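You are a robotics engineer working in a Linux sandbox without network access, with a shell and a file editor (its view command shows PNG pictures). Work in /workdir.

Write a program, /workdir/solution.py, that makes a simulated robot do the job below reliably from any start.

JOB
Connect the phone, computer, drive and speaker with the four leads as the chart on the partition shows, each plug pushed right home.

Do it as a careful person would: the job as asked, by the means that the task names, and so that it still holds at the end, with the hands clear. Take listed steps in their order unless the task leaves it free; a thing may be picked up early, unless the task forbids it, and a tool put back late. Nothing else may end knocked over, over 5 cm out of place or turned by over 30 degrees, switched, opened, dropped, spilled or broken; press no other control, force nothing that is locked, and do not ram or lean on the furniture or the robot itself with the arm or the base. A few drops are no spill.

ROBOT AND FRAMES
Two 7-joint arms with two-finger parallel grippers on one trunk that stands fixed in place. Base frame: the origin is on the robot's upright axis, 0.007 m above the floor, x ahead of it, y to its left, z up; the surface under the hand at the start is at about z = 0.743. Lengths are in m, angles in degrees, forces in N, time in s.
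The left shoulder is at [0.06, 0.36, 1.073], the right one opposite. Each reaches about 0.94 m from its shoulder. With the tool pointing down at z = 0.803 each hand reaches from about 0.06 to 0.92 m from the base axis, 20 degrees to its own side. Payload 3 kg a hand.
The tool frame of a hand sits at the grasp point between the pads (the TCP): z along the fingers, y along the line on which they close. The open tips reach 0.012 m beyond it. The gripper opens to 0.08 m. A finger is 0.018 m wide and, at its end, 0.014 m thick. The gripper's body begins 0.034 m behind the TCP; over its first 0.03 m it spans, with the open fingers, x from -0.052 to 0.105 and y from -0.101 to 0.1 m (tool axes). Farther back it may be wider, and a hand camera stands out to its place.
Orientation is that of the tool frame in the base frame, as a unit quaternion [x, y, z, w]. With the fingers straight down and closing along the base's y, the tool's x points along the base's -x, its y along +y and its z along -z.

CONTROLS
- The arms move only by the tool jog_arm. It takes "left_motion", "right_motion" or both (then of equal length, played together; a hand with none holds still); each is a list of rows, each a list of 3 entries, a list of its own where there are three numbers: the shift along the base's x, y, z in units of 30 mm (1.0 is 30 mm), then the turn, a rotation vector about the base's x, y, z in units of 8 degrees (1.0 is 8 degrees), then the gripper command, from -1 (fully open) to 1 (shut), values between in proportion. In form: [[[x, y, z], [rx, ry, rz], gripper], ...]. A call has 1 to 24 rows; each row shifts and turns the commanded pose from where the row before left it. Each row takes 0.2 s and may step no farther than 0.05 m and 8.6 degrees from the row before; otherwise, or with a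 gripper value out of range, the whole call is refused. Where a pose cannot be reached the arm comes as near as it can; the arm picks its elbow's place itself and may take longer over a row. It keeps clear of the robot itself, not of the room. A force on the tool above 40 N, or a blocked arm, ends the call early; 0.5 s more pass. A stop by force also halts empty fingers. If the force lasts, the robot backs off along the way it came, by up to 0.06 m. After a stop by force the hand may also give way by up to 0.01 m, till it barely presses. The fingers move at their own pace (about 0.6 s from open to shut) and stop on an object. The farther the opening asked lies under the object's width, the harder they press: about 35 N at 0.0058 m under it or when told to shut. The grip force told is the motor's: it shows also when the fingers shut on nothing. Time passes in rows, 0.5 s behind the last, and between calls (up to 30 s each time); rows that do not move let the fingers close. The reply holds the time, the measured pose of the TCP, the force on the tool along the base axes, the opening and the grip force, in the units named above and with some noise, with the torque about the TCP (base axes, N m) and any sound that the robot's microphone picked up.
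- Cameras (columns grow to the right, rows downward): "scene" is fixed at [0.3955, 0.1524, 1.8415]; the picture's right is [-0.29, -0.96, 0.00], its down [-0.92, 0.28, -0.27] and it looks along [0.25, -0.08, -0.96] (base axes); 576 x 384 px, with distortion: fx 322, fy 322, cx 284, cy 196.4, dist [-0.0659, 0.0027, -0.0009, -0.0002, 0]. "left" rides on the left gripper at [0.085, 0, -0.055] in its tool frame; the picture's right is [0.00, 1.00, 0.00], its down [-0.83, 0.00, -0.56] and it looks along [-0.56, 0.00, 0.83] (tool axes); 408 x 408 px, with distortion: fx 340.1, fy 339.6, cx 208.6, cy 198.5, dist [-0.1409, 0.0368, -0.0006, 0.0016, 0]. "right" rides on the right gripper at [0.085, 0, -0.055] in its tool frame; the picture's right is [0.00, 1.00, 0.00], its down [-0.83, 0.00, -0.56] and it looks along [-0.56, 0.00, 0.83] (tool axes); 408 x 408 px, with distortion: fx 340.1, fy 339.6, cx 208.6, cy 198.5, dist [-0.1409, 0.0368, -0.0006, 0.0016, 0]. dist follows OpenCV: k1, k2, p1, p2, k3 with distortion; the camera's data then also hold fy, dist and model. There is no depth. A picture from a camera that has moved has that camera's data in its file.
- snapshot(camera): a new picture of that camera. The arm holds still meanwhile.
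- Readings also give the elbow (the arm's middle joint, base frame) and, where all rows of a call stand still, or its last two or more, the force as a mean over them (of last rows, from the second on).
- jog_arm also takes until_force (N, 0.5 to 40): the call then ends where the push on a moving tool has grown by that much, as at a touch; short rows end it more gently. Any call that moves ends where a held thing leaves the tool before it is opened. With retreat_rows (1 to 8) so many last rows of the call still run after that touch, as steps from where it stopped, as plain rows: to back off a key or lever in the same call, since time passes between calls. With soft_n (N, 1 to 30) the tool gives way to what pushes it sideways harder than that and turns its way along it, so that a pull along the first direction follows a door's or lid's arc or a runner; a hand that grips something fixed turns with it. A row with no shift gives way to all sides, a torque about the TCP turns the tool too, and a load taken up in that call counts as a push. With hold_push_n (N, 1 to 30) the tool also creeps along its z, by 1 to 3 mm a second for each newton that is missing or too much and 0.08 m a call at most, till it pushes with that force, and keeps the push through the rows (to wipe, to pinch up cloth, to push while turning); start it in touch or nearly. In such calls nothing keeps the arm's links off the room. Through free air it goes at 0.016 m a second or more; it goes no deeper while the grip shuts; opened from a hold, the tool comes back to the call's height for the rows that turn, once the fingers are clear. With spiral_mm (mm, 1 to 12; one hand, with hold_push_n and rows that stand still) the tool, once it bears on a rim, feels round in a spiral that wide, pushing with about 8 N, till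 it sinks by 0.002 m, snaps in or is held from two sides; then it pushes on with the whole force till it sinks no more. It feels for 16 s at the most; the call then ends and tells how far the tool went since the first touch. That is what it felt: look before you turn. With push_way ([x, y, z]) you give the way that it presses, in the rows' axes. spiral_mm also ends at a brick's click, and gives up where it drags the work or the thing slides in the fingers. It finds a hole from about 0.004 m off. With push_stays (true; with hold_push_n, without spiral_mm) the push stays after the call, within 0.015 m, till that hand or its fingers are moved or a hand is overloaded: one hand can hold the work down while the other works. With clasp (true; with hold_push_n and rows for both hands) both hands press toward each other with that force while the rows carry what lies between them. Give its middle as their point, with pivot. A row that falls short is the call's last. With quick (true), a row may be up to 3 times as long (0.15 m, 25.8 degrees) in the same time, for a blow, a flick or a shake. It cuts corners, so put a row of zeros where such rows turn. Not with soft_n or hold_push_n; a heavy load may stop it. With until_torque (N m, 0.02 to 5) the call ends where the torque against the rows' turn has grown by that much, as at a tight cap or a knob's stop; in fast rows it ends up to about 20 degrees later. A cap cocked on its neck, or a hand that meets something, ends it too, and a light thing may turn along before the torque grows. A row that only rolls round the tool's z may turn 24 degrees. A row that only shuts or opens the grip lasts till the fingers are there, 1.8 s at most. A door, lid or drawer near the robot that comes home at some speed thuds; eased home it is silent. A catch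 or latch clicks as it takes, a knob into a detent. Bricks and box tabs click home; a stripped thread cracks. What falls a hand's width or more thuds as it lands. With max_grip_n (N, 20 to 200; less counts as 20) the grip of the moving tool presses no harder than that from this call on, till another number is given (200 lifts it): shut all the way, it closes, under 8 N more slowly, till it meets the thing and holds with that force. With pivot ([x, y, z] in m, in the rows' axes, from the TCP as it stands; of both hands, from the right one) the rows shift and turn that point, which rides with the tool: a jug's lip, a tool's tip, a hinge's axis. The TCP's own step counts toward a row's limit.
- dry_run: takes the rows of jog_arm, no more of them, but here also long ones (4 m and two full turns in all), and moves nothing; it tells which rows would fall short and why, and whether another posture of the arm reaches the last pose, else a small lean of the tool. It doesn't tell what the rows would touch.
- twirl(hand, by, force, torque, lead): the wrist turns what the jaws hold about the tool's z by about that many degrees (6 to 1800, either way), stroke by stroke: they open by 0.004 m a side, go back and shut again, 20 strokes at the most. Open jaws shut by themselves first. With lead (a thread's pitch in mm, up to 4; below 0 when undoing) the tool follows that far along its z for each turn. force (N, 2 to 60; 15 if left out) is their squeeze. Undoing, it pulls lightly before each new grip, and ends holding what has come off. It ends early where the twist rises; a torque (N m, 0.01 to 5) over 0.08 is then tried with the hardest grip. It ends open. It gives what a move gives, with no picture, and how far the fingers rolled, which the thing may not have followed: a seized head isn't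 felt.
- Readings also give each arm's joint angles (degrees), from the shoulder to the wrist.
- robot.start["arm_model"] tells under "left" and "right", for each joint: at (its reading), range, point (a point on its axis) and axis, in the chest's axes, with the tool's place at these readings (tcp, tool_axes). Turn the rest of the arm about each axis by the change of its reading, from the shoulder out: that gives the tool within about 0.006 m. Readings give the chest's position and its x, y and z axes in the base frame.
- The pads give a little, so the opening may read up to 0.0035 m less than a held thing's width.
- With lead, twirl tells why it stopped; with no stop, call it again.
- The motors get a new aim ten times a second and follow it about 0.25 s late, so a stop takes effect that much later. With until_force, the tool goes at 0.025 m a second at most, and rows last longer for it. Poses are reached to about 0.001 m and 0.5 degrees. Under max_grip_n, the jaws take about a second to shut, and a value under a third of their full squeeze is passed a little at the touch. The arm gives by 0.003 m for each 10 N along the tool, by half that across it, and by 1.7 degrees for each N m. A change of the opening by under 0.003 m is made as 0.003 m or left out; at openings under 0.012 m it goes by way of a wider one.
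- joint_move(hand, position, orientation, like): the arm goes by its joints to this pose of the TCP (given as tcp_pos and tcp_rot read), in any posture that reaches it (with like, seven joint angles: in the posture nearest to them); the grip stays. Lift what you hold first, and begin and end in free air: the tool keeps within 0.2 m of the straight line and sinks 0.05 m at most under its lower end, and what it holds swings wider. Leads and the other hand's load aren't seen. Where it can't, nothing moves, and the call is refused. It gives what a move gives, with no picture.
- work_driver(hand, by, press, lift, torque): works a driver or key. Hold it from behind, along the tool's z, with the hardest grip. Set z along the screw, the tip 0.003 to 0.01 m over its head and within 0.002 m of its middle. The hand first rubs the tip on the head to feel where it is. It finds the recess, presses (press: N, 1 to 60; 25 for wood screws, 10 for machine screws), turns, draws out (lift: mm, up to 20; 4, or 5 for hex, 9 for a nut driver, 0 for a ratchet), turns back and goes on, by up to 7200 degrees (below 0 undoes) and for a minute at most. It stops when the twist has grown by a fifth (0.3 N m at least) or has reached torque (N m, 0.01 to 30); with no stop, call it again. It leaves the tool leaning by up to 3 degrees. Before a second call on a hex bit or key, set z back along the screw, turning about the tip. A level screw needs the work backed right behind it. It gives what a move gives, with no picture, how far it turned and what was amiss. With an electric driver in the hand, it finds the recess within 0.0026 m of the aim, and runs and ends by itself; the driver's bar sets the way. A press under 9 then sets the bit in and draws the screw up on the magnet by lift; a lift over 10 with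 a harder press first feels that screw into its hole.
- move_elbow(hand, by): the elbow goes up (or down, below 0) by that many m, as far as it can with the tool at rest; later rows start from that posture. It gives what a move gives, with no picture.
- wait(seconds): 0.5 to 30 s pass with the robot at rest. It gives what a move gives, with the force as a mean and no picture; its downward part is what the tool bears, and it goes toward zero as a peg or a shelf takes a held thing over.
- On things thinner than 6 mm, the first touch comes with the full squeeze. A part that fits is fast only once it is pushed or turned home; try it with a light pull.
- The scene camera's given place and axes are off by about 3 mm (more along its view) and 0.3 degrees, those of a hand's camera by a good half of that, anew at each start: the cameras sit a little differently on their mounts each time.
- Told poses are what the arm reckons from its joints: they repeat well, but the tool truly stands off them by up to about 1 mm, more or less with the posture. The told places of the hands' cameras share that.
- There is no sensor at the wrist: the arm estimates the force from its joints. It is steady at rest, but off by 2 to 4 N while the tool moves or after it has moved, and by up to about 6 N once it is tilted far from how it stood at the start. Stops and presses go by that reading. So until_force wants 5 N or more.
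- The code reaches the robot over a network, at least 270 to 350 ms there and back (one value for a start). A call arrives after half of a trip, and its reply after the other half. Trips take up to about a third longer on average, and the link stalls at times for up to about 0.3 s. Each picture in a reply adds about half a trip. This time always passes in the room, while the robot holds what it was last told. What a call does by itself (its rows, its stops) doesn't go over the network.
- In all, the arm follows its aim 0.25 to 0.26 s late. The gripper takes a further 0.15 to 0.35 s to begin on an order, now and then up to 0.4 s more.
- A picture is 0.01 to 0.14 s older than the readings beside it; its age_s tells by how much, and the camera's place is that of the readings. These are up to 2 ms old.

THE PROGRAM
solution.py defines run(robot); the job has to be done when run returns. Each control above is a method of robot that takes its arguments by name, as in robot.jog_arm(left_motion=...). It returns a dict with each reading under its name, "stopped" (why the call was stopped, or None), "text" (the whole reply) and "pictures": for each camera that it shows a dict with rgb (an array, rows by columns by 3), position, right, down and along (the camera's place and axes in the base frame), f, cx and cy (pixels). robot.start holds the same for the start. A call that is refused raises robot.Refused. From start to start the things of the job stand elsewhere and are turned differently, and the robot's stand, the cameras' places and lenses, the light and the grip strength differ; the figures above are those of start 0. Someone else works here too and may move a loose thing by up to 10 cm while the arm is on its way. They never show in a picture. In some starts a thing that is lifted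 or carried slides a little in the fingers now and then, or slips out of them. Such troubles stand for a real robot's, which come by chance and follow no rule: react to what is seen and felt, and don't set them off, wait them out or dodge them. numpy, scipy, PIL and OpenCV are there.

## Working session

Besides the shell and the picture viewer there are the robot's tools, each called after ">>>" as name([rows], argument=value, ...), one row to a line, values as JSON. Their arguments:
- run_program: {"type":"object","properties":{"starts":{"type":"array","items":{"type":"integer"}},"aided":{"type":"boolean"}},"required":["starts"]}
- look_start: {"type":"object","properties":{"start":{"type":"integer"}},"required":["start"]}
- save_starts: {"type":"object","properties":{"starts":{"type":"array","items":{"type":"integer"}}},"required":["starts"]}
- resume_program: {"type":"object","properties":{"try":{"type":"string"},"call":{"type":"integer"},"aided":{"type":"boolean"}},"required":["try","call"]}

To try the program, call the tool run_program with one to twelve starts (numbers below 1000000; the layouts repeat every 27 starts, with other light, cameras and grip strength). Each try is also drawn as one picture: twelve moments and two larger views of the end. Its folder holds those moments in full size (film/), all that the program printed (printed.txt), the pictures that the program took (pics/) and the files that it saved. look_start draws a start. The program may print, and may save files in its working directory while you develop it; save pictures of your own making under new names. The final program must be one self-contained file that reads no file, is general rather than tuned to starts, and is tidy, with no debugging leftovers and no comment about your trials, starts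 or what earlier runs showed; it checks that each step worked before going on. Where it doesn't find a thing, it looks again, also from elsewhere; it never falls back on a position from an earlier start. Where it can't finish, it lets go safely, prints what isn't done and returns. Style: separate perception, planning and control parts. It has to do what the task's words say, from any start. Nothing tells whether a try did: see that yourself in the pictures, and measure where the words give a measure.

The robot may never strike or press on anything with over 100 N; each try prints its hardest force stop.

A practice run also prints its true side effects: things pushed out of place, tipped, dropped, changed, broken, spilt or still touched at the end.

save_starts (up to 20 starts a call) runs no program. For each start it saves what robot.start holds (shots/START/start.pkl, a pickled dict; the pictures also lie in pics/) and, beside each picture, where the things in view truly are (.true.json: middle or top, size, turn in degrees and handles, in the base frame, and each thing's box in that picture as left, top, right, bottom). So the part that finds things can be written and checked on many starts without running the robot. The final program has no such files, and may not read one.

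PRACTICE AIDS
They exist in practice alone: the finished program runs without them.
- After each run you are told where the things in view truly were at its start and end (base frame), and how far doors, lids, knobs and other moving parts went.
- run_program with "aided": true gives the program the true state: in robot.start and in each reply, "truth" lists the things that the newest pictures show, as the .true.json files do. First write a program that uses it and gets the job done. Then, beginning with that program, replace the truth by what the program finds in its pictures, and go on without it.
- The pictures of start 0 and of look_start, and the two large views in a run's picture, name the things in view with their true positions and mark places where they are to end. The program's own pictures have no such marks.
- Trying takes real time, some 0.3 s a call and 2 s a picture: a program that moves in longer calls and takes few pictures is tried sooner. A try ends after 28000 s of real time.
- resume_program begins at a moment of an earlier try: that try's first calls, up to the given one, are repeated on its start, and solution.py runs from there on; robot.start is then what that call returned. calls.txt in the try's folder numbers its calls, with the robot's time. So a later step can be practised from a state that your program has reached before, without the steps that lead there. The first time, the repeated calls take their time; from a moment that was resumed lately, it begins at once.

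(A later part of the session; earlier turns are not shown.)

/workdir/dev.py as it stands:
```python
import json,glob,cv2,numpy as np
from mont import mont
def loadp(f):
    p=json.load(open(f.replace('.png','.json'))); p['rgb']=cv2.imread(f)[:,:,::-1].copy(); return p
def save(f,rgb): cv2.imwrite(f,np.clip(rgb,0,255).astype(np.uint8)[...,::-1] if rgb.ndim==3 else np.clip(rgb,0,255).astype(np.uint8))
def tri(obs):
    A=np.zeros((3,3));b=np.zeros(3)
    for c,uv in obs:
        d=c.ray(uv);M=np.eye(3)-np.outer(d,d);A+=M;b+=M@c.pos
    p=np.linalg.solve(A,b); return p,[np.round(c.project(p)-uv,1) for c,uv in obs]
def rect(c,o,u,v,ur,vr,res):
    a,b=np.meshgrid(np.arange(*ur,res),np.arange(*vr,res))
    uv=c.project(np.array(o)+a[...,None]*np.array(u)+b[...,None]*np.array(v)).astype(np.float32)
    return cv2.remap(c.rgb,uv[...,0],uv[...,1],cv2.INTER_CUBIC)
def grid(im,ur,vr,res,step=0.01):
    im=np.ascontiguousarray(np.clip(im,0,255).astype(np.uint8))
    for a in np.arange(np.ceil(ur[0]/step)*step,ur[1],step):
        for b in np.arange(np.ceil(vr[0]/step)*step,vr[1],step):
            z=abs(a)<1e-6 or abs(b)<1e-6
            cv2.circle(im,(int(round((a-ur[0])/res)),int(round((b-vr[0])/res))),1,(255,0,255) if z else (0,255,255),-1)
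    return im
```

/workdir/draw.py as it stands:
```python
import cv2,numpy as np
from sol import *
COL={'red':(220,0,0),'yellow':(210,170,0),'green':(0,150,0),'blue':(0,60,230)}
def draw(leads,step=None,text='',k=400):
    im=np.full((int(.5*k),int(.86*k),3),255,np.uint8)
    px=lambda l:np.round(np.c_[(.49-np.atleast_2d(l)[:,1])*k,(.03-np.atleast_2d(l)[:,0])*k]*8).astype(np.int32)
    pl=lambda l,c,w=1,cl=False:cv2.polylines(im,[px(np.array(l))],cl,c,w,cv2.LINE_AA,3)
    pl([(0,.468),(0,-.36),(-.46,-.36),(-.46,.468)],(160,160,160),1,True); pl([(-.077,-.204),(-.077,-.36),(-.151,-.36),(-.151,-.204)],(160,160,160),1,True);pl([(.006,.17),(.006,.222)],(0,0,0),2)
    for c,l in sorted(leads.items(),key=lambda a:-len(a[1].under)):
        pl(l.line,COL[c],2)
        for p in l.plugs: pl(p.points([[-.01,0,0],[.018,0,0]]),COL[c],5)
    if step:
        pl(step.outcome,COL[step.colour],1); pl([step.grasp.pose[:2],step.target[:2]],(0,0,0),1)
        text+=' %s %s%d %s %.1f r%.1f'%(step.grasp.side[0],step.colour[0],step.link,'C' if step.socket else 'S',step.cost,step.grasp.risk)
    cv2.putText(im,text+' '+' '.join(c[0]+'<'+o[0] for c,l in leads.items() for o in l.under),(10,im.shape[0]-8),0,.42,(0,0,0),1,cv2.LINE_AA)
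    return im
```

```bash
cd /workdir && cat src/d1_rod.py src/d2_plan.py
```

```text
# ======================================================================================
# Planning
# ======================================================================================

# ---- how a lead moves ----------------------------------------------------------------

LINKS = 16
STIFFNESS = 1.0e-3      # a cable's bending stiffness over its friction on the desk, in m^3
SET = 1.0               # the share of its present bends that a cable keeps when it is free
LIFTED = 4
FREE = 5
RELEASE = 1.0
PLUG_DRAG = 0.10        # a plug drags like so many m of cable


def forecast(lead, link, motions, steps=10):
    """The lines in which a lead will lie once that link of it is moved by (x, y, yaw) and let go.

    The lead is taken for a springy chain that drags on the desk.  A motion's fourth entry tells
    whether the link then stays where it is, as in a socket.
    """
    nodes = resample(lead.line[:, :2], LINKS + 1)
    lengths, angles = norm(np.diff(nodes, axis=0)), np.unwrap(np.radians(heading_of(np.diff(nodes, axis=0))))
    first = np.r_[nodes[0], angles]
    bend = np.diff(np.eye(LINKS + 2)[2:], axis=0)
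    spring = bend.T @ bend * STIFFNESS / lengths.mean()
    before = np.tri(LINKS + 1, LINKS, -1)
    index = np.arange(LINKS + 1)
    friction = lengths.mean() + PLUG_DRAG * (index % LINKS == 0)
    gripped, fixed = np.abs(index - link - 0.5) < 1, np.zeros(LINKS + 1, bool)
    for plug, end in zip(lead.plugs, (0, LINKS)):
        if plug.socket:
            fixed |= np.abs(index - end) < 2
            friction[np.abs(index - end) < FREE] = 0.001
    lifted = np.where(np.abs(index - link - 0.5) < LIFTED, 0.001, friction)

    def places(state):
        links = lengths[:, None] * direction(np.degrees(state[:, 2:]))
        return state[:, None, :2] + before @ links, links

    def settle(state, anchors, held, drag, rounds):
        for done in range(rounds):
            points, links = places(state)
            slide = norm(points - anchors) + (0.001 if done else 0.02)
            weights = np.repeat(np.where(held, 3000.0, drag / slide)[..., None], 2, -1)
            pull = weights * (anchors - points)
            pull[..., 0] -= 200 * np.maximum(points[..., 0] + 0.012, 0)
            weights[..., 0] += 200 * (points[..., 0] > -0.012)
            swing = (links[..., ::-1] * [-1, 1]).transpose(0, 2, 1)[:, None] * before[:, None]
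            slope = np.concatenate([np.broadcast_to(np.eye(2), (*swing.shape[:3], 2)), swing], -1)
            slope = slope.reshape(len(state), -1, LINKS + 2).transpose(0, 2, 1)
            curvature = (slope * weights.reshape(len(state), 1, -1)) @ slope.transpose(0, 2, 1) + spring
            push = slope @ pull.reshape(len(state), -1, 1) - ((state - SET * first) @ spring)[..., None]
            change = np.linalg.solve(curvature + 0.005 * np.eye(LINKS + 2), push)[..., 0]
            state = state + change / np.maximum(np.abs(change).max(1, keepdims=True) / 0.4, 1)
        return state

    state = np.tile(first, (len(motions), 1))
    for part in np.linspace(0, 1, steps + 1)[1:]:
        anchors = places(state)[0]
        middle = nodes[gripped].mean(0) + part * motions[:, :2]
        half = lengths[link] / 2 * direction(np.degrees(angles[link]) + part * motions[:, 2])
        anchors[:, link], anchors[:, link + 1] = middle - half, middle + half
        state = settle(state, anchors, gripped | fixed, lifted, 4)
    stays = motions[:, 3:] > 0
    state = settle(state, places(state)[0], gripped & stays | fixed, np.where(stays, lifted, RELEASE * friction), 10)
    spread = np.array([np.interp(np.linspace(0, LINKS, LINE_POINTS), index, unit) for unit in np.eye(LINKS + 1)])
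    return np.dstack([spread.T @ places(state)[0], np.tile(lead.line[:, 2], (len(state), 1))])


# ---- where a hand fits and reaches ---------------------------------------------------

LEAN = 10               # of the hand against a plug that it is to put in
STAND_OFF = 0.028       # of a plug's nose from its socket while the camera looks at both
STRIDE = (LINE_POINTS - 1) // LINKS


def hand_outline(opening):
    """Points on the lower side of a hand, in the tool frame."""
    fingers = [(x, side * (opening / 2 + y), z) for x in (-FINGER_HALF_WIDTH, FINGER_HALF_WIDTH) for side in (-1, 1)
               for y, z in ((FINGER_THICKNESS, TIP), (0.027, -0.035))]
    body = [(x, y, z) for x, z in ((-0.026, -0.065), (-0.019, -0.0365), (0.019, -0.0365), (0.026, -0.065))
            for y in np.linspace(-0.102, 0.102, 19 if z > -0.05 else 7)]
    extras = [(x, y, z) for x, z in ((-0.052, -0.05), (0.07, -0.036), (0.108, -0.036)) for y in (-0.025, 0, 0.025)]
    return np.array(fingers + body + extras)


def box_distance(points, boxes):
    """How far each set of points keeps from the boxes."""
    x, y, z = np.moveaxis(points, -1, 0).astype(np.float32)
    distance = np.ones(len(points))
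    for x0, x1, y0, y1, top in boxes.tolist():
        distance = np.minimum(distance, np.max([x0 - x, x - x1, y0 - y, y - y1, z - top], 0).min(1))
    return distance


def clearance(poses, opening, boxes):
    """How far the hand keeps from the boxes at each pose."""
    points = poses[:, :3, None] + tool_axes(poses[:, 3:]) @ hand_outline(opening).T
    return box_distance(points.transpose(0, 2, 1), boxes)


def finger_room(poses, opening, balls):
    """How far the fingers, and the gap between them, keep from balls given as (x, y, z, radius)."""
    x, y, z = np.moveaxis((balls[..., :3] - poses[:, None, :3]) @ tool_axes(poses[:, 3:]), -1, 0)
    outside = np.abs(y) - opening / 2 - FINGER_THICKNESS - 0.45 * np.maximum(-0.005 - z, 0)
    return (np.maximum(np.abs(x) - FINGER_HALF_WIDTH, outside) - balls[..., 3]).min(1, initial=1)


def lead_balls(lines, kind):
    """Balls that fill a lead, from the tip of one nose to the other, for each of its lines."""
    ahead = np.arange(1, 7)[:, None] * (BODY / 2 + kind.nose - 0.004) / 6
    ends = [(lines[:, end, None], lines[:, end, None] - lines[:, inner, None]) for end, inner in ((0, 4), (-1, -5))]
    first, last = (place + ahead * way / norm(way)[..., None] for place, way in ends)
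    radii = np.r_[[kind.width / 2] * 9, [kind.cable / 2] * (LINE_POINTS - 6), [kind.width / 2] * 9]
    return np.dstack([np.hstack([first[:, ::-1], lines, last]), np.tile(radii, (len(lines), 1))])


def strain(side, shoulder, poses):
    """Above 0 for poses that overstretch that arm, or turn its wrist too far."""
    along = tool_axes(poses[:, 3:])[:, :, 2]
    flange = poses[:, :3] - 0.207 * along - shoulder
    outward = flange - along * (flange * along).sum(1, keepdims=True)
    reach = norm(flange - 0.088 * outward / norm(outward)[:, None])
    twist = SIDES[side] * (poses[:, 3] - heading_of(flange))
    inward_limit = 100 if side == "left" else 125       # turned in farther, the left elbow swings to the wall
    return np.max([(reach - 0.706) / 0.1, (0.25 - reach) / 0.1, (twist - 112) / 60, (-twist - inward_limit) / 60], 0)


def standing(tips, angles, opening):
    """Poses at which the middle of the finger tips is over these places, and their lowest corner on the desk."""
    roll, lean = np.sin(np.radians(np.abs(angles[:, 1:]))).T
    tips = np.c_[tips, (opening / 2 + FINGER_THICKNESS) * roll + FINGER_HALF_WIDTH * lean]
    return np.c_[tips - TIP * tool_axes(angles)[:, :, 2], angles]


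def hand_at_mouth(socket, hold):
    """The pose of a hand that holds a plug so, with the plug's nose at the socket's mouth."""
    return carried(ORIGIN, hold, np.array([-socket.kind.nose - BODY / 2, socket.y, SOCKET_HEIGHT, 0, 0, 0]))


def ramp(value, zero_at, one_at):
    return np.clip((value - zero_at) / (one_at - zero_at), 0, 1)


# ---- what to do next -----------------------------------------------------------------

@dataclass
class Grasp:
    side: str
    pose: np.ndarray
    opening: float
    risk: float


@dataclass
class Step:
    """Take a lead by one of its links, and put that plug into a socket or lay the lead down elsewhere."""
    colour: str
    link: int
    plug: Plug              # None for a hold on the cable
    grasp: Grasp
    target: np.ndarray
    socket: Socket
    cost: float
    outcome: np.ndarray


class Planner:
    """Chooses the step after which the least work is left; costs count in steps."""

    def __init__(self, leads, wiring, cartridges, shoulders, history):
        self.leads, self.wiring, self.cartridges = leads, wiring, cartridges
        self.shoulders, self.history = shoulders, history
        seated = [plug.socket for lead in leads.values() for plug in lead.plugs if plug.socket]
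        self.boxes = np.vstack([FIXTURES, cartridges, *([-BODY - BOOT, 0, s.y - 0.009, s.y + 0.009, 0.034] for s in seated)])
        self.balls = {colour: lead_balls(lead.line[None], wiring[colour][0].kind) for colour, lead in leads.items()}
        self.sockets = {}
        for colour, lead in leads.items():
            first, second = lead.plugs
            left, right = wiring[colour]
            swapped = first.socket is right or second.socket is left or (
                not first.socket and not second.socket and first.pose[1] < second.pose[1])
            self.sockets[colour] = (right, left) if swapped else (left, right)

    def balls_besides(self, colour):
        return np.hstack([balls if other != colour else balls[:, :0] for other, balls in self.balls.items()])

    def swing(self, colour, socket, heading):
        """A plug's heading, counted so that turning it to 0 leaves the lead in an open loop."""
        outward = 90 if socket is self.wiring[colour][0] else -90
        return outward + wrap(heading - outward)

    def approach(self, socket):
        x = -BODY / 2 - socket.kind.nose - STAND_OFF - 0.003
        return np.array([x, socket.y, SOCKET_HEIGHT + 0.008, 0, 0, LEAN])

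    def sides_for(self, socket):
        home = moved(self.approach(socket), (STAND_OFF + socket.kind.nose + 0.004, 0, 0))
        strains = {side: strain(side, self.shoulders[side], home[None])[0] for side in SIDES}
        return [side for side in SIDES if strains[side] <= max(min(strains.values()), -0.05)]

    def setbacks_near(self, colour, places):
        return sum((norm(places[..., :2] - step.grasp.pose[:2]) < 0.02) * 1.0
                   for step, worked in self.history if step.colour == colour and not worked)

    def grasps(self, colour, link, yaw=None):
        """The best grasps of a lead's link, for each hand and way round; with yaw, those fit to plug it in."""
        lead, kind = self.leads[colour], self.wiring[colour][0].kind
        plug = {0: lead.plugs[0], LINKS - 1: lead.plugs[1]}.get(link)
        index = link * STRIDE + STRIDE // 2
        own = self.balls[colour][:, np.abs(np.arange(-6, LINE_POINTS + 6) - index) > 11]
        balls = np.hstack([own, self.balls_besides(colour)])
        if plug is None:
            place, heading = lead.line[index], heading_of(lead.line[index + 2] - lead.line[index - 2])
            width, highest = kind.cable, 0.0027
            choices = product((0,), (-20, 0, 20, 160, 180, 200), (0, -4, 4, -7, 7), (0, -12, 12))
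        else:
            place, heading = plug.pose[:3], plug.pose[3]
            width, highest = kind.width, 0.004 if kind.round else 0.52 * kind.height
            rolls = (0, -4, 4, -7, 7, -10, 10, -12, 12, -14, 14)
            choices = (product((-0.001, -0.010, 0.009), (0, 180), rolls, (0, -15, 15)) if yaw is None
                       else product((-0.001, -0.005, 0.002), (0,), rolls, (LEAN, LEAN - 4)))
        choices = np.array(list(choices), float)
        best = {}
        for gap in (0.012, 0.006):
            poses = standing(place[:2] + choices[:, :1] * direction(heading), choices[:, 1:] + [heading, 0, 0], width + gap)
            room, clear = finger_room(poses, width + gap, balls), clearance(poses, width + gap, self.boxes)
            raised = ((width + gap) / 2 + FINGER_THICKNESS) * np.sin(np.radians(np.abs(poses[:, 4])))
            risks = (0.35 * ramp(room, 0.007, 0) + 2.5 * ramp(room, 0, -0.012) + 0.3 * ramp(clear, 0.007, 0.001)
                     + 0.3 * (raised / highest) ** 2 + 0.1 * (gap < 0.01) + 12 * np.abs(choices[:, 0] - choices[0, 0])
                     + 0.2 * np.abs(np.sin(np.radians(choices[:, 1]))) + 0.08 * (choices[:, 3] != choices[0, 3])
                     + 0.8 * self.setbacks_near(colour, place) + 1.5 * ramp(place[2], 0.008, 0.025))
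            for side, shoulder in self.shoulders.items():
                poses[:, 3] = wrist_yaw(side, shoulder, place, poses[:, 3]) if yaw is None else yaw
                strains = strain(side, shoulder, poses)
                own_risks = risks + 0.15 * ramp(strains, -0.4, 0)
                for i in np.flatnonzero((clear > 0.001) & (raised <= highest) & (strains < 0)):
                    way = (side, choices[i, 1] > 90)
                    if way not in best or own_risks[i] < best[way].risk:
                        best[way] = Grasp(side, poses[i].copy(), width + gap, own_risks[i])
        return list(best.values())

    def trouble(self, colour, socket, lines, balls):
        """The extra work before the plug at the start of these lines can go to its socket."""
        places, yaws = lines[:, 0, :2], self.swing(colour, socket, heading_of(lines[:, 0] - lines[:, 4]))
        opening = socket.kind.width + 0.008
        level, rolled = (standing(places, np.c_[yaws, roll * np.sin(np.radians(yaws)), np.full(len(yaws), LEAN)], opening)
                         for roll in (0, -8))
        clear = np.maximum(clearance(level, opening, self.boxes), clearance(rolled, opening, self.boxes))
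        strains = np.min([strain(side, self.shoulders[side], level) for side in self.sides_for(socket)], 0)
        room = 1
        for other in balls:
            room = np.minimum(room, finger_room(level, opening, other))
        total = (ramp(clear, 0.006, 0.001) + 0.6 * ramp(clear, 0.02, -0.04)
                 + ramp(strains, -0.2, 0) + 0.6 * ramp(strains, 0, 1.5)
                 + 0.7 * ramp(room, 0.004, -0.004) + 0.4 * ramp(room, 0.02, -0.015)
                 + 0.7 * self.setbacks_near(colour, places))
        return 1.4 * np.minimum(total, 0.6 + 0.4 * total)

    def hooks(self, places, socket, lines):
        """Whether the way from these places to a socket leads over those lines."""
        ways = np.stack(np.broadcast_arrays(places[..., :3], self.approach(socket)[:3]), -2)
        return crossings(ways, lines[..., ::STRIDE, :]).any((-1, -2))

    def work_left(self, moving, outcomes, plugged):
        """The work left with the moving lead in each of those lines, and that plug of it home."""
        lines = {colour: outcomes if colour == moving else lead.line[None] for colour, lead in self.leads.items()}
        balls = {**self.balls, moving: lead_balls(outcomes, self.wiring[moving][0].kind)}
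        loose = {colour: [end for end, plug in enumerate(lead.plugs) if not plug.socket and plug is not plugged]
                 for colour, lead in self.leads.items()}
        work = np.zeros(len(outcomes))
        for colour, lead in self.leads.items():
            others = [other for other in lines if other != colour]
            for end in loose[colour]:
                own = lines[colour][:, ::-1] if end else lines[colour]
                work += 1 + self.trouble(colour, self.sockets[colour][end], own, [balls[other] for other in others])
            for other in others if loose[colour] else ():
                count = crossings(lines[colour][:, ::STRIDE], lines[other][:, ::STRIDE]).sum((1, 2))
                under = count > (0 if other in lead.under else np.inf if other != moving
                                 else int(colour in self.leads[moving].under))
                work += under * (0.7 - 0.25 * len(loose[other]))
                for end in loose[colour]:
                    hooked = self.hooks(lines[colour][:, -end], self.sockets[colour][end], lines[other])
                    work += under * hooked * (0.9 - 0.35 * len(loose[other]))
        return work

    def upset(self, colour, link, motions, outcomes):
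        """The risk that moving a lead so drags others along, strains it or takes it off the desk."""
        lead = self.leads[colour]
        ways = np.stack(np.broadcast_arrays(lead.line[::2 * STRIDE], outcomes[:, ::2 * STRIDE]), -2)
        x, y = outcomes[..., 0], outcomes[..., 1]
        risk = (3 * ramp(y.max(1), max(DESK[3] - 0.07, lead.line[:, 1].max()), DESK[3] + 0.03)
                + 3 * ramp(x.min(1), DESK[0] + 0.07, DESK[0] - 0.03) + 3 * ramp(y.min(1), DESK[2] + 0.1, DESK[2]))
        risk += 0.8 * ramp(box_distance(outcomes, self.cartridges), 0.02, 0)
        for other, lying in self.leads.items():
            if other != colour and not all(plug.socket for plug in lying.plugs):
                risk += 0.3 * (other in lead.under) + 0.6 * crossings(ways, lying.line[::STRIDE]).any((2, 3)).mean(1)
        for plug, line, links in zip(lead.plugs, (lead.line, lead.line[::-1]), (link, LINKS - 1 - link)):
            if plug.socket:
                near, far = line[links * STRIDE, :2], line[(links + 1) * STRIDE, :2]
                held = (near + far) / 2 + motions[:, :2] - 0.03 * direction(heading_of(far - near) + motions[:, 2])
                slack = (links + 0.5) * length_of(line) / LINKS - 0.07 - norm(held - plug.points([-0.04, 0, 0])[:2])
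                risk += ramp(slack, 0.03, 0.01) + 100 * (slack < 0.005)
        return risk + 0.5 * norm(motions[:, :2]) + np.abs(motions[:, 2]) / 1500

    def connections(self, colour):
        lead = self.leads[colour]
        for plug, socket, link in zip(lead.plugs, self.sockets[colour], (0, LINKS - 1)):
            yaw = self.swing(colour, socket, plug.pose[3])
            grasps = [] if plug.socket else [g for g in self.grasps(colour, link, yaw) if g.side in self.sides_for(socket)]
            if grasps:
                grasp = min(grasps, key=lambda grasp: grasp.risk)
                way = Plug.seated(colour, socket).points([-0.012, 0, 0]) - plug.points([-0.012, 0, 0])
                motions = np.array([[*way[:2], -yaw, 1]])
                outcomes = forecast(lead, link, motions)
                cost = (1 + grasp.risk + self.upset(colour, link, motions, outcomes) + self.work_left(colour, outcomes, plug)
                        + 2 * sum(self.hooks(plug.pose, socket, self.leads[other].line) for other in lead.under))
                yield Step(colour, link, plug, grasp, self.approach(socket), socket, cost[0], outcomes[0])

    def shifts(self, colour):
        lead = self.leads[colour]
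        motions = np.array([(*far * direction(way), yaw, 0) for far in (0.04, 0.08, 0.14, 0.21, 0.29)
                            for way in range(0, 360, 30) for yaw in (0, -35, 35, -75, 75)])
        others = self.balls_besides(colour)
        weariness = 0.15 * sum(step.colour == colour and not step.socket for step, _ in self.history[-6:])
        work_now = self.work_left(colour, lead.line[None], None)
        for links, plug in (([0], lead.plugs[0]), ([2, 3, 4], None), ([5, 6, 7], None), ([8, 9, 10], None),
                            ([13, 12, 11], None), ([LINKS - 1], lead.plugs[1])):
            if plug and plug.socket:
                continue
            link, grasps = min(((link, self.grasps(colour, link)) for link in links),
                               key=lambda choice: round(min((grasp.risk for grasp in choice[1]), default=99), 1))
            if not grasps:
                continue
            middle = lead.line[link * STRIDE + STRIDE // 2]
            targets, risks = [], []
            for grasp in grasps:
                tip = grasp.pose[:3] + TIP * tool_axes(grasp.pose[3:])[:, 2] - middle
                tips = middle[:2] + motions[:, :2] + norm(tip[:2]) * direction(heading_of(tip) + motions[:, 2])
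                poses = standing(tips, grasp.pose[3:] * [1, 0, 1] + motions[:, 2:3] * [1, 0, 0], grasp.opening)
                fits = ((strain(grasp.side, self.shoulders[grasp.side], poses) < 0) & (tips[:, 0] < -0.04)
                        & (tips[:, 0] > DESK[0] + 0.04) & (tips[:, 1] < DESK[3] - 0.04)
                        & (clearance(poses, grasp.opening, self.boxes) > 0.004))
                crowded = 0.5 * ramp(finger_room(poses, grasp.opening, others), 0.008, 0)
                targets.append(poses)
                risks.append(np.where(fits, grasp.risk + crowded, np.inf))
            possible = np.flatnonzero(np.isfinite(np.min(risks, 0)))
            if len(possible):
                outcomes = forecast(lead, link, motions[possible])
                work = self.work_left(colour, outcomes, None)
                costs = (1 + weariness + 0.15 * (plug is None) + np.min(risks, 0)[possible] + work
                         + self.upset(colour, link, motions[possible], outcomes) + 3 * ramp(work_now - work, 0.5, 0.1))
                best = possible[np.argmin(costs)]
                choice = np.argmin(risks, 0)[best]
                yield Step(colour, link, plug, grasps[choice], targets[choice][best], None, costs.min(),
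                           outcomes[np.argmin(costs)])

    def next_step(self):
        steps = [step for colour, lead in self.leads.items() if not all(plug.socket for plug in lead.plugs)
                 for step in (*self.connections(colour), *self.shifts(colour))]
        return min(steps, key=lambda step: step.cost, default=None)

    def spare_place(self, colour, side, hand):
        """Where a hand that is in front of a socket can lay its plug down with room to take it again."""
        opening = self.wiring[colour][0].kind.width + 0.012
        offsets = np.array(list(product((-0.08, -0.11, -0.14, -0.17, -0.20, -0.23), (0, -0.02, 0.02, -0.04, 0.04))))
        poses = standing(offsets + [0, hand[1]], np.tile(hand[3:], (len(offsets), 1)), opening)
        room = np.minimum(finger_room(poses, opening, self.balls_besides(colour)), clearance(poses, opening, self.boxes))
        reach = max((norm(poses[:, :2] - plug.pose[:2]) for plug in self.leads[colour].plugs
                     if plug.socket and abs(plug.socket.y - hand[1]) > 0.02), default=0, key=np.max)
        return poses[np.argmin(ramp(room, 0.015, -0.015) + norm(offsets) + ramp(reach, 0.18, 0.22)
                               + ramp(strain(side, self.shoulders[side], poses), -0.1, 0))]

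    def carry_height(self, colour, start, end, opening):
        """The lowest height at which the TCP can go from one pose to another over the other things."""
        poses = np.linspace(start, end, 30)
        height = max(start[2], end[2]) + 0.012
        for other, balls in self.balls.items():
            if other != colour:
                near = norm(balls[0, :, None, :2] - poses[:, :2]).min(1) < 0.05
                height = max(height, balls[0, near, 2:].sum(1).max(initial=0) + TIP + 0.016)
        poses[:, 2] = height
        while clearance(poses, opening, self.boxes).min() < 0.005 and poses[0, 2] < 0.075:
            poses[:, 2] += 0.005
        return poses[0, 2]
```

```bash
cd /workdir && cat src/e_arms.py
```

```text
# ======================================================================================
# Control
# ======================================================================================


PROBES = 0.0018 * np.array([(0, 0), (0, 1), (0, -1), (1, 0), (-1, 0), (0, 2), (0, -2), (0, 3), (0, -3)])   # sideways, up
PUSHES = (13, 17, 20, 23, 25, 27, 29, 30, 31, 32, 32, 32)     # in N


class Setback(Exception):
    """A step did not work out."""


class Arms:
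    """Both arms, moved and read in a chosen frame."""

    def __init__(self, robot):
        self.robot, self.reply, self.frame = robot, robot.start, Frame()
        self.grips = {side: -1.0 for side in SIDES}
        self.sounds = set()
        self.mounts = {side: find_mount(robot.start["pictures"][side], self.opening(side)) for side in SIDES}

    def opening(self, side):
        return self.reply[f"{side}_grip_width"]

    def holds(self, side):
        return self.grips[side] == 1 and self.opening(side) > 0.0015

    def force(self, side):
        return np.array(self.reply[f"{side}_contact_force"]) @ self.frame.axes

    def shoulder(self, side):
        start = self.robot.start
        return self.frame.from_base(np.add(start["chest position"], start["arm_model"][side]["point"][0]))

    def pose(self, side):
        place = self.frame.from_base(self.reply[f"{side}_tcp_pos"])
        angles = tool_angles(self.frame.axes.T @ Rotation.from_quat(self.reply[f"{side}_tcp_rot"]).as_matrix())
        angles[0] = wrist_yaw(side, self.shoulder(side), place, angles[0])
        return np.r_[place, angles]

    def view(self, side, picture):
        return View(picture, self.frame, self.mounts[side], self.opening(side))

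    def look(self, side):
        return self.view(side, self.robot.snapshot(camera=side)["pictures"][side])

    def rows(self, side, path, step):
        poses = [self.pose(side)]
        for target in np.atleast_2d(path):
            change = target - poses[-1]
            count = int(max(norm(change[:3]) / step, norm(change[3:]) / 7)) + 1
            poses += list(np.linspace(poses[-1], target, count + 1)[1:])
        poses = np.array(poses)
        turned = Rotation.from_matrix(self.frame.axes @ tool_axes(poses[:, 3:]))
        shifts = np.diff(poses[:, :3], axis=0) @ self.frame.axes.T / 0.03
        turns = (turned[1:] * turned[:-1].inv()).as_rotvec(degrees=True) / 8
        return [[shift, rotation, self.grips[side]] for shift, rotation in zip(shifts.tolist(), turns.tolist())]

    def call(self, control, **arguments):
        """False if the call was stopped."""
        try:
            self.reply = control(**arguments)
        except self.robot.Refused as refusal:
            raise Setback(f"a move was refused ({refusal})") from None
        self.sounds.update(re.findall(r"\w+", str(self.reply.get("heard", ""))))
        return not self.reply["stopped"]

    def jog(self, side, rows, **options):
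        return all(self.call(self.robot.jog_arm, **{f"{side}_motion": rows[first:first + 24]}, **options)
                   for first in range(0, len(rows), 24))

    def move(self, side, path, step=0.045, **options):
        return self.jog(side, self.rows(side, path, step), **options)

    def shift(self, side, by, step=0.045, **options):
        return self.move(side, moved(self.pose(side), by), step, **options)

    def ask_opening(self, side, opening):
        """The opening that the fingers go to with the next move."""
        self.grips[side] = float(np.clip(1 - 2 * opening / FULL_OPENING, -1, 1))

    def grip(self, side, opening):
        self.ask_opening(side, opening)
        self.jog(side, [[[0, 0, 0], [0, 0, 0], self.grips[side]]])
        return self.opening(side)

    def tuck_elbow(self, side):
        """Undo the sideways drift of an elbow; the left one is kept well away from the wall."""
        angles = np.array(self.reply[f"{side}_joint angles"])
        drift = (angles[2] - angles[0]) / 2 + (10 if side == "left" else 0)
        if abs(drift) > 10:
            with suppress(Setback):
                self.call(self.robot.joint_move, hand=side, position=list(self.reply[f"{side}_tcp_pos"]),
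                          orientation=list(self.reply[f"{side}_tcp_rot"]),
                          like=(angles + [drift, 0, -drift, 0, 0, 0, 0]).tolist())
            note("tuck", was=str(angles), now=str(self.reply[f"{side}_joint angles"]))
```

```bash
cd /workdir && cat src/f_job.py
```

```text
class Job:
    def __init__(self, robot):
        self.arms = Arms(robot)
        self.wiring = {}        # for each lead's colour, its two sockets
        self.home = set()       # the sockets whose plugs were felt to go home
        self.history = []       # the steps taken, and whether they worked
        self.cartridges = np.zeros((0, 5))

    # ---- moving ----------------------------------------------------------------------

    def rest(self, side):
        pose = np.r_[self.arms.shoulder(side) + [0.29, -0.02 * SIDES[side], 0.11], 0, 0, 0]
        if norm(self.arms.pose(side)[:3] - pose[:3]) > 0.01:
            self.arms.move(side, pose)

    def travel(self, side, pose):
        """Take a hand to a pose in free air, with the other one out of its way."""
        self.rest("left" if side == "right" else "right")
        self.arms.move(side, [np.r_[pose[:2], max(pose[2], 0.18), pose[3:]], pose])

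    def ease(self, side, path, step=0.012):
        """Move slowly, giving up at a touch or where the hand doesn't get there."""
        if not self.arms.move(side, path, step, until_force=10):
            raise Setback("the hand met something or lost its hold")
        miss = self.arms.pose(side) - np.atleast_2d(path)[-1]
        if norm(miss[:3]) > 0.006 or norm(miss[3:]) > 5:
            raise Setback("the arm didn't reach")

    # ---- looking ---------------------------------------------------------------------

    def look_from(self, poses):
        """Pictures from both hands; the one that stands farther to the other's side moves first."""
        arms = self.arms
        for side in sorted(poses, key=lambda side: SIDES[side] * (arms.pose(side) - poses[side])[1]):
            arms.ask_opening(side, FULL_OPENING)
            arms.move(side, poses[side])
            arms.tuck_elbow(side)
        return [arms.look(side) for side in poses]

    def find_desk(self):
        arms = self.arms
        views = [arms.view(side, arms.robot.start["pictures"][side]) for side in SIDES]
        for ahead, aside in ((0.72, 0.1), (0.64, 0.0), (0.80, 0.2), (0.72, -0.1), (0.72, 0.25)):
            frame = find_row(views, DESK_HEIGHT)
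            if frame:
                arms.frame = frame
                frame = refine_row(self.look_from({side: looking_at((0, y, SOCKET_HEIGHT), 0.24, 0, 8)
                                                   for side, y in zip(SIDES, (0.29, -0.04))}), frame)
            arms.frame = frame or Frame()
            if frame:
                return
            views = self.look_from({side: looking_at((ahead, aside + 0.17 * sign, DESK_HEIGHT), 0.38, 0, 0)
                                    for side, sign in SIDES.items()})
        raise Setback("the sockets weren't found")

    def study_chart(self):
        for (distance, y), side in product(((0.55, -0.02), (0.50, 0.03), (0.62, -0.07)), ("right", "left")):
            target = np.array([CHART_X, y, 0.15])
            self.travel(side, looking_at(target, distance, heading_of(target - self.arms.shoulder(side)), 38))
            self.wiring = read_chart(self.arms.look(side)) or {}
            if self.wiring:
                return
        raise Setback("the chart couldn't be read")

    def hiding(self):
        return [box_corners(box) for box in self.cartridges[:1]]

    def survey(self):
        """The leads as they lie now; one that isn't made out is looked for from other places."""
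        leads, views = {}, []
        for x, y, distance, lean, last in ((-0.11, 0.10, 0.47, -15, False), (-0.16, 0.04, 0.45, -32, False),
                                           (-0.15, 0.17, 0.42, -5, True)):
            views += self.look_from({side: looking_at((x, y + 0.18 * sign, 0), distance, 0, lean)
                                     for side, sign in SIDES.items()})
            cartridges = find_cartridges(views[1:] + views[:1])
            if len(cartridges):
                self.cartridges = cartridges
            for colour, sockets in self.wiring.items():
                if colour in leads:
                    continue
                seated = [seated_plug(views, colour, socket) or last and socket in self.home and Plug.seated(colour, socket)
                          for socket in sockets]
                lead = find_lead(views, colour, sockets[0].kind, list(filter(None, seated)), self.hiding(), last)
                if lead:
                    leads[colour] = lead
                    self.home -= set(sockets) - {plug.socket for plug in lead.plugs}
            note("survey", views=views, leads=leads)
            if len(leads) == len(self.wiring):
                break
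        mark_layers(views[:2], leads)
        return leads

    def inspect(self):
        """Look closely at all plugs; one that stands out of its socket no longer counts as home."""
        plugs = sorted(((colour, socket) for colour, sockets in self.wiring.items() for socket in sockets),
                       key=lambda plug: -plug[1].y)
        while plugs:
            group = [(colour, socket) for colour, socket in plugs if socket.y > plugs[0][1].y - 0.16]
            target = np.array([-0.01, np.mean([socket.y for _, socket in group]), SOCKET_HEIGHT])
            side = min(SIDES, key=lambda side: norm(self.arms.shoulder(side) - target))
            self.travel(side, looking_at(target, 0.22, 0, -12))
            view = self.arms.look(side)
            for colour, socket in group:
                plug = seated_plug([view], colour, socket)
                note("inspect", name=socket.name, out=plug.pose[0] + BODY / 2 if plug else "None", views=[view])
                if not plug or plug.pose[0] < -BODY / 2 - 0.0025:
                    self.home.discard(socket)
            plugs = plugs[len(group):]

    # ---- taking hold and letting go --------------------------------------------------

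    def close_on(self, side, widths):
        if np.abs(self.arms.grip(side, 0) + PAD_GIVE - np.array(widths)).min() > 0.0016:
            raise Setback("the fingers didn't get a proper hold")

    def grip_at(self, side, pose, widths, boxes):
        """Feel down to the pose, or to the desk under it, and take hold of a thing of one of those widths."""
        arms = self.arms
        if clearance(pose[None], arms.opening(side), boxes)[0] < -0.002:
            raise Setback("there is no room for the hand")
        self.ease(side, np.r_[pose[:2], max(arms.pose(side)[2] - 0.01, pose[2] + 0.02), pose[3:]])
        if arms.move(side, moved(pose, (0, 0, 0.007)), 0.006, until_force=8):
            arms.move(side, moved(pose, (0, 0, -0.004)), 0.0015, until_force=6)
        note("down", side=side, pose=pose)
        if arms.pose(side)[2] > pose[2] + 0.006:
            raise Setback("the fingers didn't get down")
        arms.shift(side, (0, 0, 0.0004))
        self.close_on(side, widths)

    def take_plug(self, step, boxes):
        """Look closely at a plug and grip it; gives its pose against the hand's."""
        arms, grasp, side, kind = self.arms, step.grasp, step.grasp.side, step.plug.kind

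        def find(view):
            found = [(overlap, plug) for overlap, plug in find_plugs(view, step.colour, kind, step.plug.pose, self.hiding())
                     if abs(wrap(plug.pose[3] - step.plug.pose[3])) < 25]
            return max(found, key=lambda sighting: sighting[0])[1] if found else None

        def grasp_pose(plug):
            x, y, z, yaw = plug.pose[:4]
            pose = carried(grasp.pose, step.plug.pose, np.r_[x, y, max(z - 0.004, kind.height / 2), yaw, 0, 0])
            pose[3] = grasp.pose[3] + wrap(pose[3] - grasp.pose[3])
            return pose

        views = [arms.look(side)]
        plug = find(views[0])
        self.ease(side, moved(grasp_pose(plug or step.plug), (0, 0, 0.05)))
        views.append(arms.look(side))
        plug = find(views[1]) or plug
        if not plug:
            raise Setback("the plug is no longer there")
        plug = locate_plug(views[::-1], plug, self.hiding())
        note("located", side=side, plug=plug, views=views)
        self.grip_at(side, grasp_pose(plug), (kind.width, kind.height), boxes)
        if step.socket and not kind.round and arms.opening(side) < (kind.width + kind.height) / 2 - PAD_GIVE:
            raise Setback("the plug lies on its side")
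        return carried(plug.pose, arms.pose(side), ORIGIN) * [1, 0, 1, 0, 0.7 * (kind is USB), 1]

    def take_cable(self, step, boxes):
        side, pose = step.grasp.side, step.grasp.pose
        self.ease(side, moved(pose, (0, 0, 0.05)))
        tip = pose[:3] + TIP * tool_axes(pose[3:])[:, 2]
        offset = locate_cable(self.arms.look(side), step.colour, tip, pose[3])
        if offset is None:
            raise Setback("the cable is no longer there")
        self.grip_at(side, moved(pose, offset), [self.wiring[step.colour][0].kind.cable], boxes)

    def carry(self, side, colour, target, planner):
        arms = self.arms
        start, width = arms.pose(side), arms.opening(side)
        height = planner.carry_height(colour, start, target, width)
        self.ease(side, [np.r_[pose[:2], height, pose[3:]] for pose in (start, target)])
        if arms.opening(side) < width - 0.0015:
            raise Setback("the lead slipped from the fingers")

    def let_go(self, side):
        arms = self.arms
        if norm(arms.force(side)) > 8:
            arms.shift(side, ARM_GIVE * arms.force(side), 0.004)
        if arms.grips[side] == 1:
            arms.grip(side, max(arms.opening(side) + 0.010, 0.016))
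        start = arms.pose(side)
        arms.move(side, [moved(start, (0, 0, rise)) for rise in (0.005, 0.012, 0.02, 0.03, max(0.15 - start[2], 0.04))])

    def lay_down(self, side, boxes):
        """Lower what the hand holds as far as there is room, and leave it there."""
        arms = self.arms
        if arms.holds(side):
            pose = arms.pose(side)
            while pose[2] > TIP + 0.004 and clearance(pose[None], arms.opening(side) + 0.012, boxes)[0] > 0.003:
                pose[2] -= 0.001
            arms.move(side, pose, 0.004, until_force=6)
        self.let_go(side)

    # ---- plugging in -----------------------------------------------------------------

    def aim(self, step, hold):
        """The hand's pose at which the held plug's nose is at its socket, by a picture that shows both."""
        side, socket = step.grasp.side, step.socket
        view, hand = self.arms.look(side), self.arms.pose(side)
        held, overlap = fit_plug([view], replace(step.plug, pose=carried(hold, ORIGIN, hand)), (0.002, 0.001, 0.002, 0, 5, 6))
        seen = carried(held.pose, hand, ORIGIN)
        note("hold", side=side, hold=hold, seen=seen, overlap=overlap, plug=replace(step.plug, pose=carried(hold, ORIGIN, hand)), views=[view])
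        if overlap > 0.7:
            if np.any(np.abs(seen - hold)[[0, 2, 5]] > (0.007, 0.0045, 8)):
                raise Setback("the plug has slid in the fingers")
            if not socket.kind.round:
                hold = np.r_[hold[:4], np.clip(seen[4], *sorted((0, -step.grasp.pose[4]))), hold[5]]
        place, match = locate_socket(view, socket, 0.004, view.fingers | view.covered_by([held.points(plug_hull(socket.kind))]))
        note("socket", off=place - [0, socket.y, SOCKET_HEIGHT], match=match)
        aside = place[1] - socket.y
        # The plug sits midway between the fingers, so where it seems to be shows the camera's squint.
        squint = seen[1] * norm(place - view.place) / norm(held.pose[:3] - view.place) if overlap > 0.6 else aside / 2
        return moved(hand_at_mouth(socket, hold), (0, (aside - squint) * (match > 0.6), 0))

    def enter(self, side, kind, mouth):
        """Feel for the socket's opening round the hand's pose at which the nose should be at it."""
        arms, enough = self.arms, kind.nose - 0.007
        for y, z in PROBES:
            for x in (-0.008, -0.006):
                arms.move(side, moved(mouth, (x, y, z)), 0.006, until_force=10)
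            arms.shift(side, (0.006 + kind.nose + 0.003, 0, 0), 0.0015, until_force=11)
            depth = arms.pose(side)[0] - mouth[0]
            note("probe", side=side, depth=depth, y=y, z=z, at=(arms.pose(side) - mouth)[1:3])
            if arms.opening(side) < kind.width - 0.003:
                raise Setback("the plug slipped from the fingers")
            if depth > enough:
                return depth
            enough = min(enough, max(depth, -0.003) + kind.nose - 0.0055)
            arms.shift(side, (-0.008 - max(depth, 0), 0, 0), 0.004)
        raise Setback("the plug didn't go in")

    def push_straight(self, side, farthest):
        """Push harder and harder, giving way to side forces, till a snap is heard or the hand is at that x."""
        arms = self.arms
        # An arm gives least along the line from its shoulder, so a straight push has to be asked for askew.
        way = np.array([1, arms.shoulder(side)[1] - arms.pose(side)[1], 0.15])
        for index, force in enumerate(PUSHES):
            if "snap" in arms.sounds or arms.pose(side)[0] > farthest:
                break
            felt = arms.force(side)
            ahead = min((force + felt[0]) * 1.6 * ARM_GIVE, 0.002 if index else 0.006)
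            rocking = direction(135 * index) * 2.5 * (force > 27)
            moving = arms.shift(side, ahead * way + np.r_[0, felt[1:] + rocking] * ARM_GIVE, 0.002)
            note("push", side=side, short=farthest - arms.pose(side)[0])
            if not moving:
                break
        arms.shift(side, min(arms.force(side)[0] + 3, 0) * 1.3 * ARM_GIVE * way, 0.004)
        note("eased", side=side)
        return "snap" in arms.sounds

    def regrip(self, side, kind, pose):
        self.arms.grip(side, kind.width + 0.007)
        self.ease(side, pose, 0.004)
        self.arms.grip(side, 0)

    def seat(self, side, socket, way):
        """Push a plug that has entered its socket the rest of the way; if need be, from behind by its boot."""
        start = self.arms.pose(side)
        if not self.push_straight(side, start[0] + way + 0.002):
            behind = np.r_[start[0] - BODY / 2 - FINGER_HALF_WIDTH, start[1], SOCKET_HEIGHT + 0.005, 0, 0, LEAN]
            self.regrip(side, socket.kind, behind)
            if not self.push_straight(side, start[0]):
                self.regrip(side, socket.kind, np.r_[start[0] + way / 2, behind[1:]])
                raise Setback("the plug didn't go home")
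        self.home.add(socket)
        self.let_go(side)

    def withdraw(self, side, colour, planner):
        """Take a held plug back from the sockets to where it can be laid down and taken anew."""
        arms = self.arms
        if arms.holds(side):
            with suppress(Setback):
                arms.move(side, np.r_[-0.05, arms.pose(side)[1:]], 0.003, until_force=30)
                self.carry(side, colour, planner.spare_place(colour, side, arms.pose(side)), planner)

    def plug_in(self, step, hold, planner):
        side, socket = step.grasp.side, step.socket
        facing = moved(hand_at_mouth(socket, hold), (-STAND_OFF, 0, 0))
        self.carry(side, step.colour, facing, planner)
        try:
            self.ease(side, facing)
            self.arms.sounds.clear()
            self.seat(side, socket, socket.kind.nose - self.enter(side, socket.kind, self.aim(step, hold)))
        except Setback:
            self.withdraw(side, step.colour, planner)
            raise

    def reseat(self, plug, planner):
        """Push home a plug that sits part of the way in its socket, or else take it out."""
        arms, side = self.arms, planner.sides_for(plug.socket)[0]
        pose = plug.pose + [-0.003, 0, 0.007, 0, 0, LEAN]
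        arms.ask_opening(side, plug.kind.width + 0.010)
        self.travel(side, np.r_[pose[:2], 0.10, pose[3:]])
        self.ease(side, pose)
        self.close_on(side, [plug.kind.width])
        try:
            arms.sounds.clear()
            self.seat(side, plug.socket, -BODY / 2 - plug.pose[0] + 0.001)
        except Setback:
            self.withdraw(side, plug.colour, planner)
            raise

    # ---- the whole job ---------------------------------------------------------------

    def take_step(self, step, planner):
        side, pose = step.grasp.side, step.grasp.pose
        self.arms.ask_opening(side, step.grasp.opening)
        self.travel(side, np.r_[pose[:2], 0.13, pose[3], 0, -8])
        hold = self.take_plug(step, planner.boxes) if step.plug else self.take_cable(step, planner.boxes)
        if step.socket:
            self.plug_in(step, hold, planner)
        else:
            self.carry(side, step.colour, step.target, planner)
            self.lay_down(side, planner.boxes)

    def attempt(self, action, subject, planner):
        """Whether an action worked; if it didn't, the hand has let go and come up again."""
        try:
            action(subject, planner)
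            return True
        except Setback as setback:
            print(f"{subject.colour} lead: {setback}; looking again")
            side = min(SIDES, key=lambda side: self.arms.pose(side)[2])
            note("setback", side=side)
            self.lay_down(side, planner.boxes)
            return False

    def open_ends(self):
        return [(colour, socket) for colour, sockets in self.wiring.items() for socket in sockets if socket not in self.home]

    def connect_all(self):
        reseated = []
        for _ in range(MOST_STEPS):
            if not self.open_ends():
                self.inspect()
            if not self.open_ends():
                return
            leads = self.survey()
            planner = Planner(leads, self.wiring, self.cartridges, {side: self.arms.shoulder(side) for side in SIDES},
                              self.history)
            unsure = [plug for lead in leads.values() for plug in lead.plugs
                      if plug.socket and plug.socket not in self.home and reseated.count(plug.socket) < 3]
            if unsure:
                note("press", name=unsure[0].socket.name)
                reseated.append(unsure[0].socket)
                self.attempt(self.reseat, unsure[0], planner)
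                continue
            step = planner.next_step()
            note("plan", planner=planner, step=step)
            if not step:
                raise Setback("no way was found to get at the rest")
            self.history.append((step, self.attempt(self.take_step, step, planner)))


def run(robot):
    job = Job(robot)
    note("job", job=job)
    try:
        job.find_desk()
        job.study_chart()
        job.connect_all()
    except Setback as setback:
        print(f"Stopped: {setback}")
    for side in sorted(SIDES, key=lambda side: job.arms.pose(side)[2]):
        job.rest(side)
    for colour, socket in job.open_ends():
        print(f"Not done: the {colour} lead isn't home in {socket.name}")
```

```bash
cd /workdir && cat ed.py && cat exp/dbg.py && cat offline.py && nproc && ls runs | tail -30
```

```text
def sub(path, old, new, count=1):
    path='/workdir/'+path if '/' in path else [p for p in __import__('glob').glob('/workdir/src/*.py') if p.split('/')[-1].startswith(path)][0]
    s=open(path).read(); assert old in s,(path,old[:60]); open(path,'w').write(s.replace(old,new,count))
def between(path, a, b, new):
    path=[p for p in __import__('glob').glob('/workdir/src/*.py') if p.split('/')[-1].startswith(path)][0]
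    s=open(path).read(); i=s.index(a); j=s.index(b,i) if b else len(s); open(path,'w').write(s[:i]+new+s[j:])


import pickle,time,builtins
np.set_printoptions(suppress=True,precision=1,linewidth=250)
_S={'log':[],'f':None,'seq':[]}
def mm(p): return np.asarray(p)*([1000]*3+[1]*3)[:len(p)]
def _w(*a):
    if _S['f'] is None: _S['f']=open('log.txt','w')
    builtins.print(*a,file=_S['f'],flush=True)
def print(*a):
    _w('PRINT',*a)
    if 'looking again' in a[0]: _S['seq'][-1]+='!'
    else: builtins.print(*a)
def _plug(p): return p and (p.colour,p.pose,p.socket and p.socket.name)
def _leads(L): return {c:([_plug(p) for p in l.plugs],l.line,set(l.under)) for c,l in L.items()}
def _truth(p):
    F=_S['job'].arms.frame; T=[t for t in _S.get('truth') or [] if t['name']==p.colour+' plug']
    if not T: return ''
    t=min(T,key=lambda t:norm(F.from_base(t['centre'])-p.pose[:3]))
    e=(p.points([{'red':-.0005,'green':.002}.get(p.colour,.0015),0,0])-F.from_base(t['centre']))@axes_of((p.pose[3],0,0))
    return f"ERR {e*1000} {wrap(p.pose[3]-t['yaw']-90+F.yaw):.1f} tilt {t['tilt']}"
def note(tag,**k):
    if tag=='job':
        _S['job']=k['job']; A=k['job'].arms
        def look(side):
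            r=A.robot.snapshot(camera=side); _S['truth']=r.get('truth'); _S['n']=_S.get('n',0)+1
            v=A.view(side,r['pictures'][side]); v.n=_S['n']; v.truth=r.get('truth'); return v
        A.look=look; return
    J=_S['job']; A=J.arms; rec={'tag':tag,'frame':(A.frame.origin,A.frame.yaw),'step':len(J.history),'t':A.reply['time_s']}; s=k.get('side')
    if 'views' in k: rec['views']=[({a:b for a,b in v.picture.items() if a!='rgb'},v.n,v.mount,v.opening,v.truth) for v in k['views']]
    if 'plug' in k: rec['plug']=_plug(k['plug'])
    if s: rec['hand']=A.pose(s)
    rec.update({a:b for a,b in k.items() if isinstance(b,(int,float,str,np.ndarray))})
    pics=[v.n for v in k.get('views',[])]
    if tag=='press': _S['seq'].append('P')
    if tag=='survey':
        rec['leads']=_leads(k['leads'])
        if len(k['leads'])<4: _w('  survey',pics,'only',list(k['leads']))
        _S['pics']=pics
    elif tag=='plan':
        P,st=k['planner'],k['step']; rec['leads']=_leads(P.leads); rec['ink']=J.cartridges; rec['shoulders']=P.shoulders
        if st:
            rec['plan']=(st.colour,st.link,(st.grasp.side,st.grasp.pose,st.grasp.opening,st.grasp.risk),st.target,st.socket and st.socket.name,st.cost,st.outcome)
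            _w(f"#{len(J.history)} t={A.reply['time_s']:.0f} {_S['pics']} {st.grasp.side} {st.colour}{st.link} -> {st.socket.name if st.socket else mm(st.target).round()} grasp {mm(st.grasp.pose).round()} risk {st.grasp.risk:.2f} cost {st.cost:.2f}")
            _S['seq'].append(st.colour[0].upper() if st.socket else st.colour[0]+('' if st.plug else '~'))
    elif tag=='located': _w('  located',pics,mm(k['plug'].pose),_truth(k['plug']))
    elif tag=='hold': _w('  hold',pics,mm(k['hold'])[[0,2,5]],'seen',mm(k['seen'])[[0,1,2,4,5]],'%.2f'%k['overlap'],'w',A.opening(s),_truth(k['plug']))
    elif tag in('push','eased'): _w('  '+tag,'%.1f'%(k.get('short',0)*1e3),A.force(s),*A.sounds,A.reply['stopped'] or '')
    elif tag=='down': _w('  down',mm(A.pose(s)-k['pose'])[:3],bool(A.reply['stopped']),'J',np.round(A.reply[s+'_joint angles']),'elbow %.2f'%A.frame.from_base(A.reply[s+'_elbow'])[1])
    elif tag=='setback': _w('  at',mm(A.pose(s)),A.force(s),A.opening(s),A.reply['stopped'],A.reply[s+'_joint angles'])
    else: _w('  '+tag,pics or '',{a:(np.round(np.asarray(b)*1000,1).tolist() if not isinstance(b,str) else b) for a,b in k.items() if a not in('side','views','plug')},*([A.force(s),A.sounds or '',bool(A.reply['stopped'])] if s else []))
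    _S['log'].append(rec)
_run=run
def run(robot):
    t=time.time()
    try: _run(robot)
    finally:
        pickle.dump(_S['log'],open('log.pkl','wb')); builtins.print(' '.join(_S['seq']),'real %.0f cpu %.0f'%(time.time()-t,time.process_time()))
import pickle,sys,time,os
os.environ['OMP_NUM_THREADS']=os.environ['OPENBLAS_NUM_THREADS']='1'
from draw import *
from dev import save,mont
from multiprocessing import Pool
S={s.name:s for s in SOCKETS}
W={'red':[S['computer USB'],S['drive USB']],'yellow':[S['network B'],S['phone LAN']],'green':[S['computer OUT'],S['speaker IN']],'blue':[S['phone PC'],S['computer LAN']]}
def sim(s):
    L,ink,sh=pickle.load(open('layouts.pkl','rb'))[s];H=[];ims=[];t=time.time();o=[]
    for n in range(24):
        P=Planner(L,W,ink,sh,H); st=P.next_step(); ims.append(draw(L,st,f'{s}.{n}'))
        if not st: break
        H.append((st,True)); c=st.colour; line=st.outcome.copy(); plugs=[]
        o.append((c[0].upper() if st.socket else c[0]+('' if st.plug else '~'))+('!' if st.grasp.risk>.9 else ''))
        for p,l in zip(L[c].plugs,(line,line[::-1])):
            plugs.append(p if p.socket else Plug.seated(c,st.socket) if p is st.plug and st.socket else replace(p,pose=np.r_[l[0,:2],p.pose[2],heading_of(l[0]-l[4]),0,0]))
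        line[:,2]=np.maximum(.002,np.max([p.pose[2]*(.5+.5*np.cos(np.pi*np.clip(norm(line[:,:2]-p.pose[:2])/.16,0,1))) for p in plugs],0))
        L[c]=Lead(plugs,line,L[c].under)
        for k in L:
            if k==c: continue
            n_=crossings(line,L[k].line).sum()
            if not n_: L[c].under.discard(k);L[k].under.discard(c)
            elif n_>(k in L[c].under): L[k].under.add(c)
    return s,ims,o,time.time()-t
if __name__=='__main__':
    R=Pool(2).map(sim,eval(sys.argv[1]),1)
    for s,ims,o,t in R: print(s,len(o),' '.join(o),'%.0fs'%t); save(f'tmp/off{s}.png',mont(ims,5))
    print(np.mean([len(r[2]) for r in R]))
2
003_start1
004_start0
005_start0
006_start0
008_start0
009_start0
010_start0
010_start1
010_start8
010_start9
011_start1
012_start2
012_start25
013_start108
013_start109
013_start111
013_start112
013_start113
013_start114
013_start115
013_start116
013_start117
013_start120
014_start109
015_start108
016_start114
017_start109
018_start109
```

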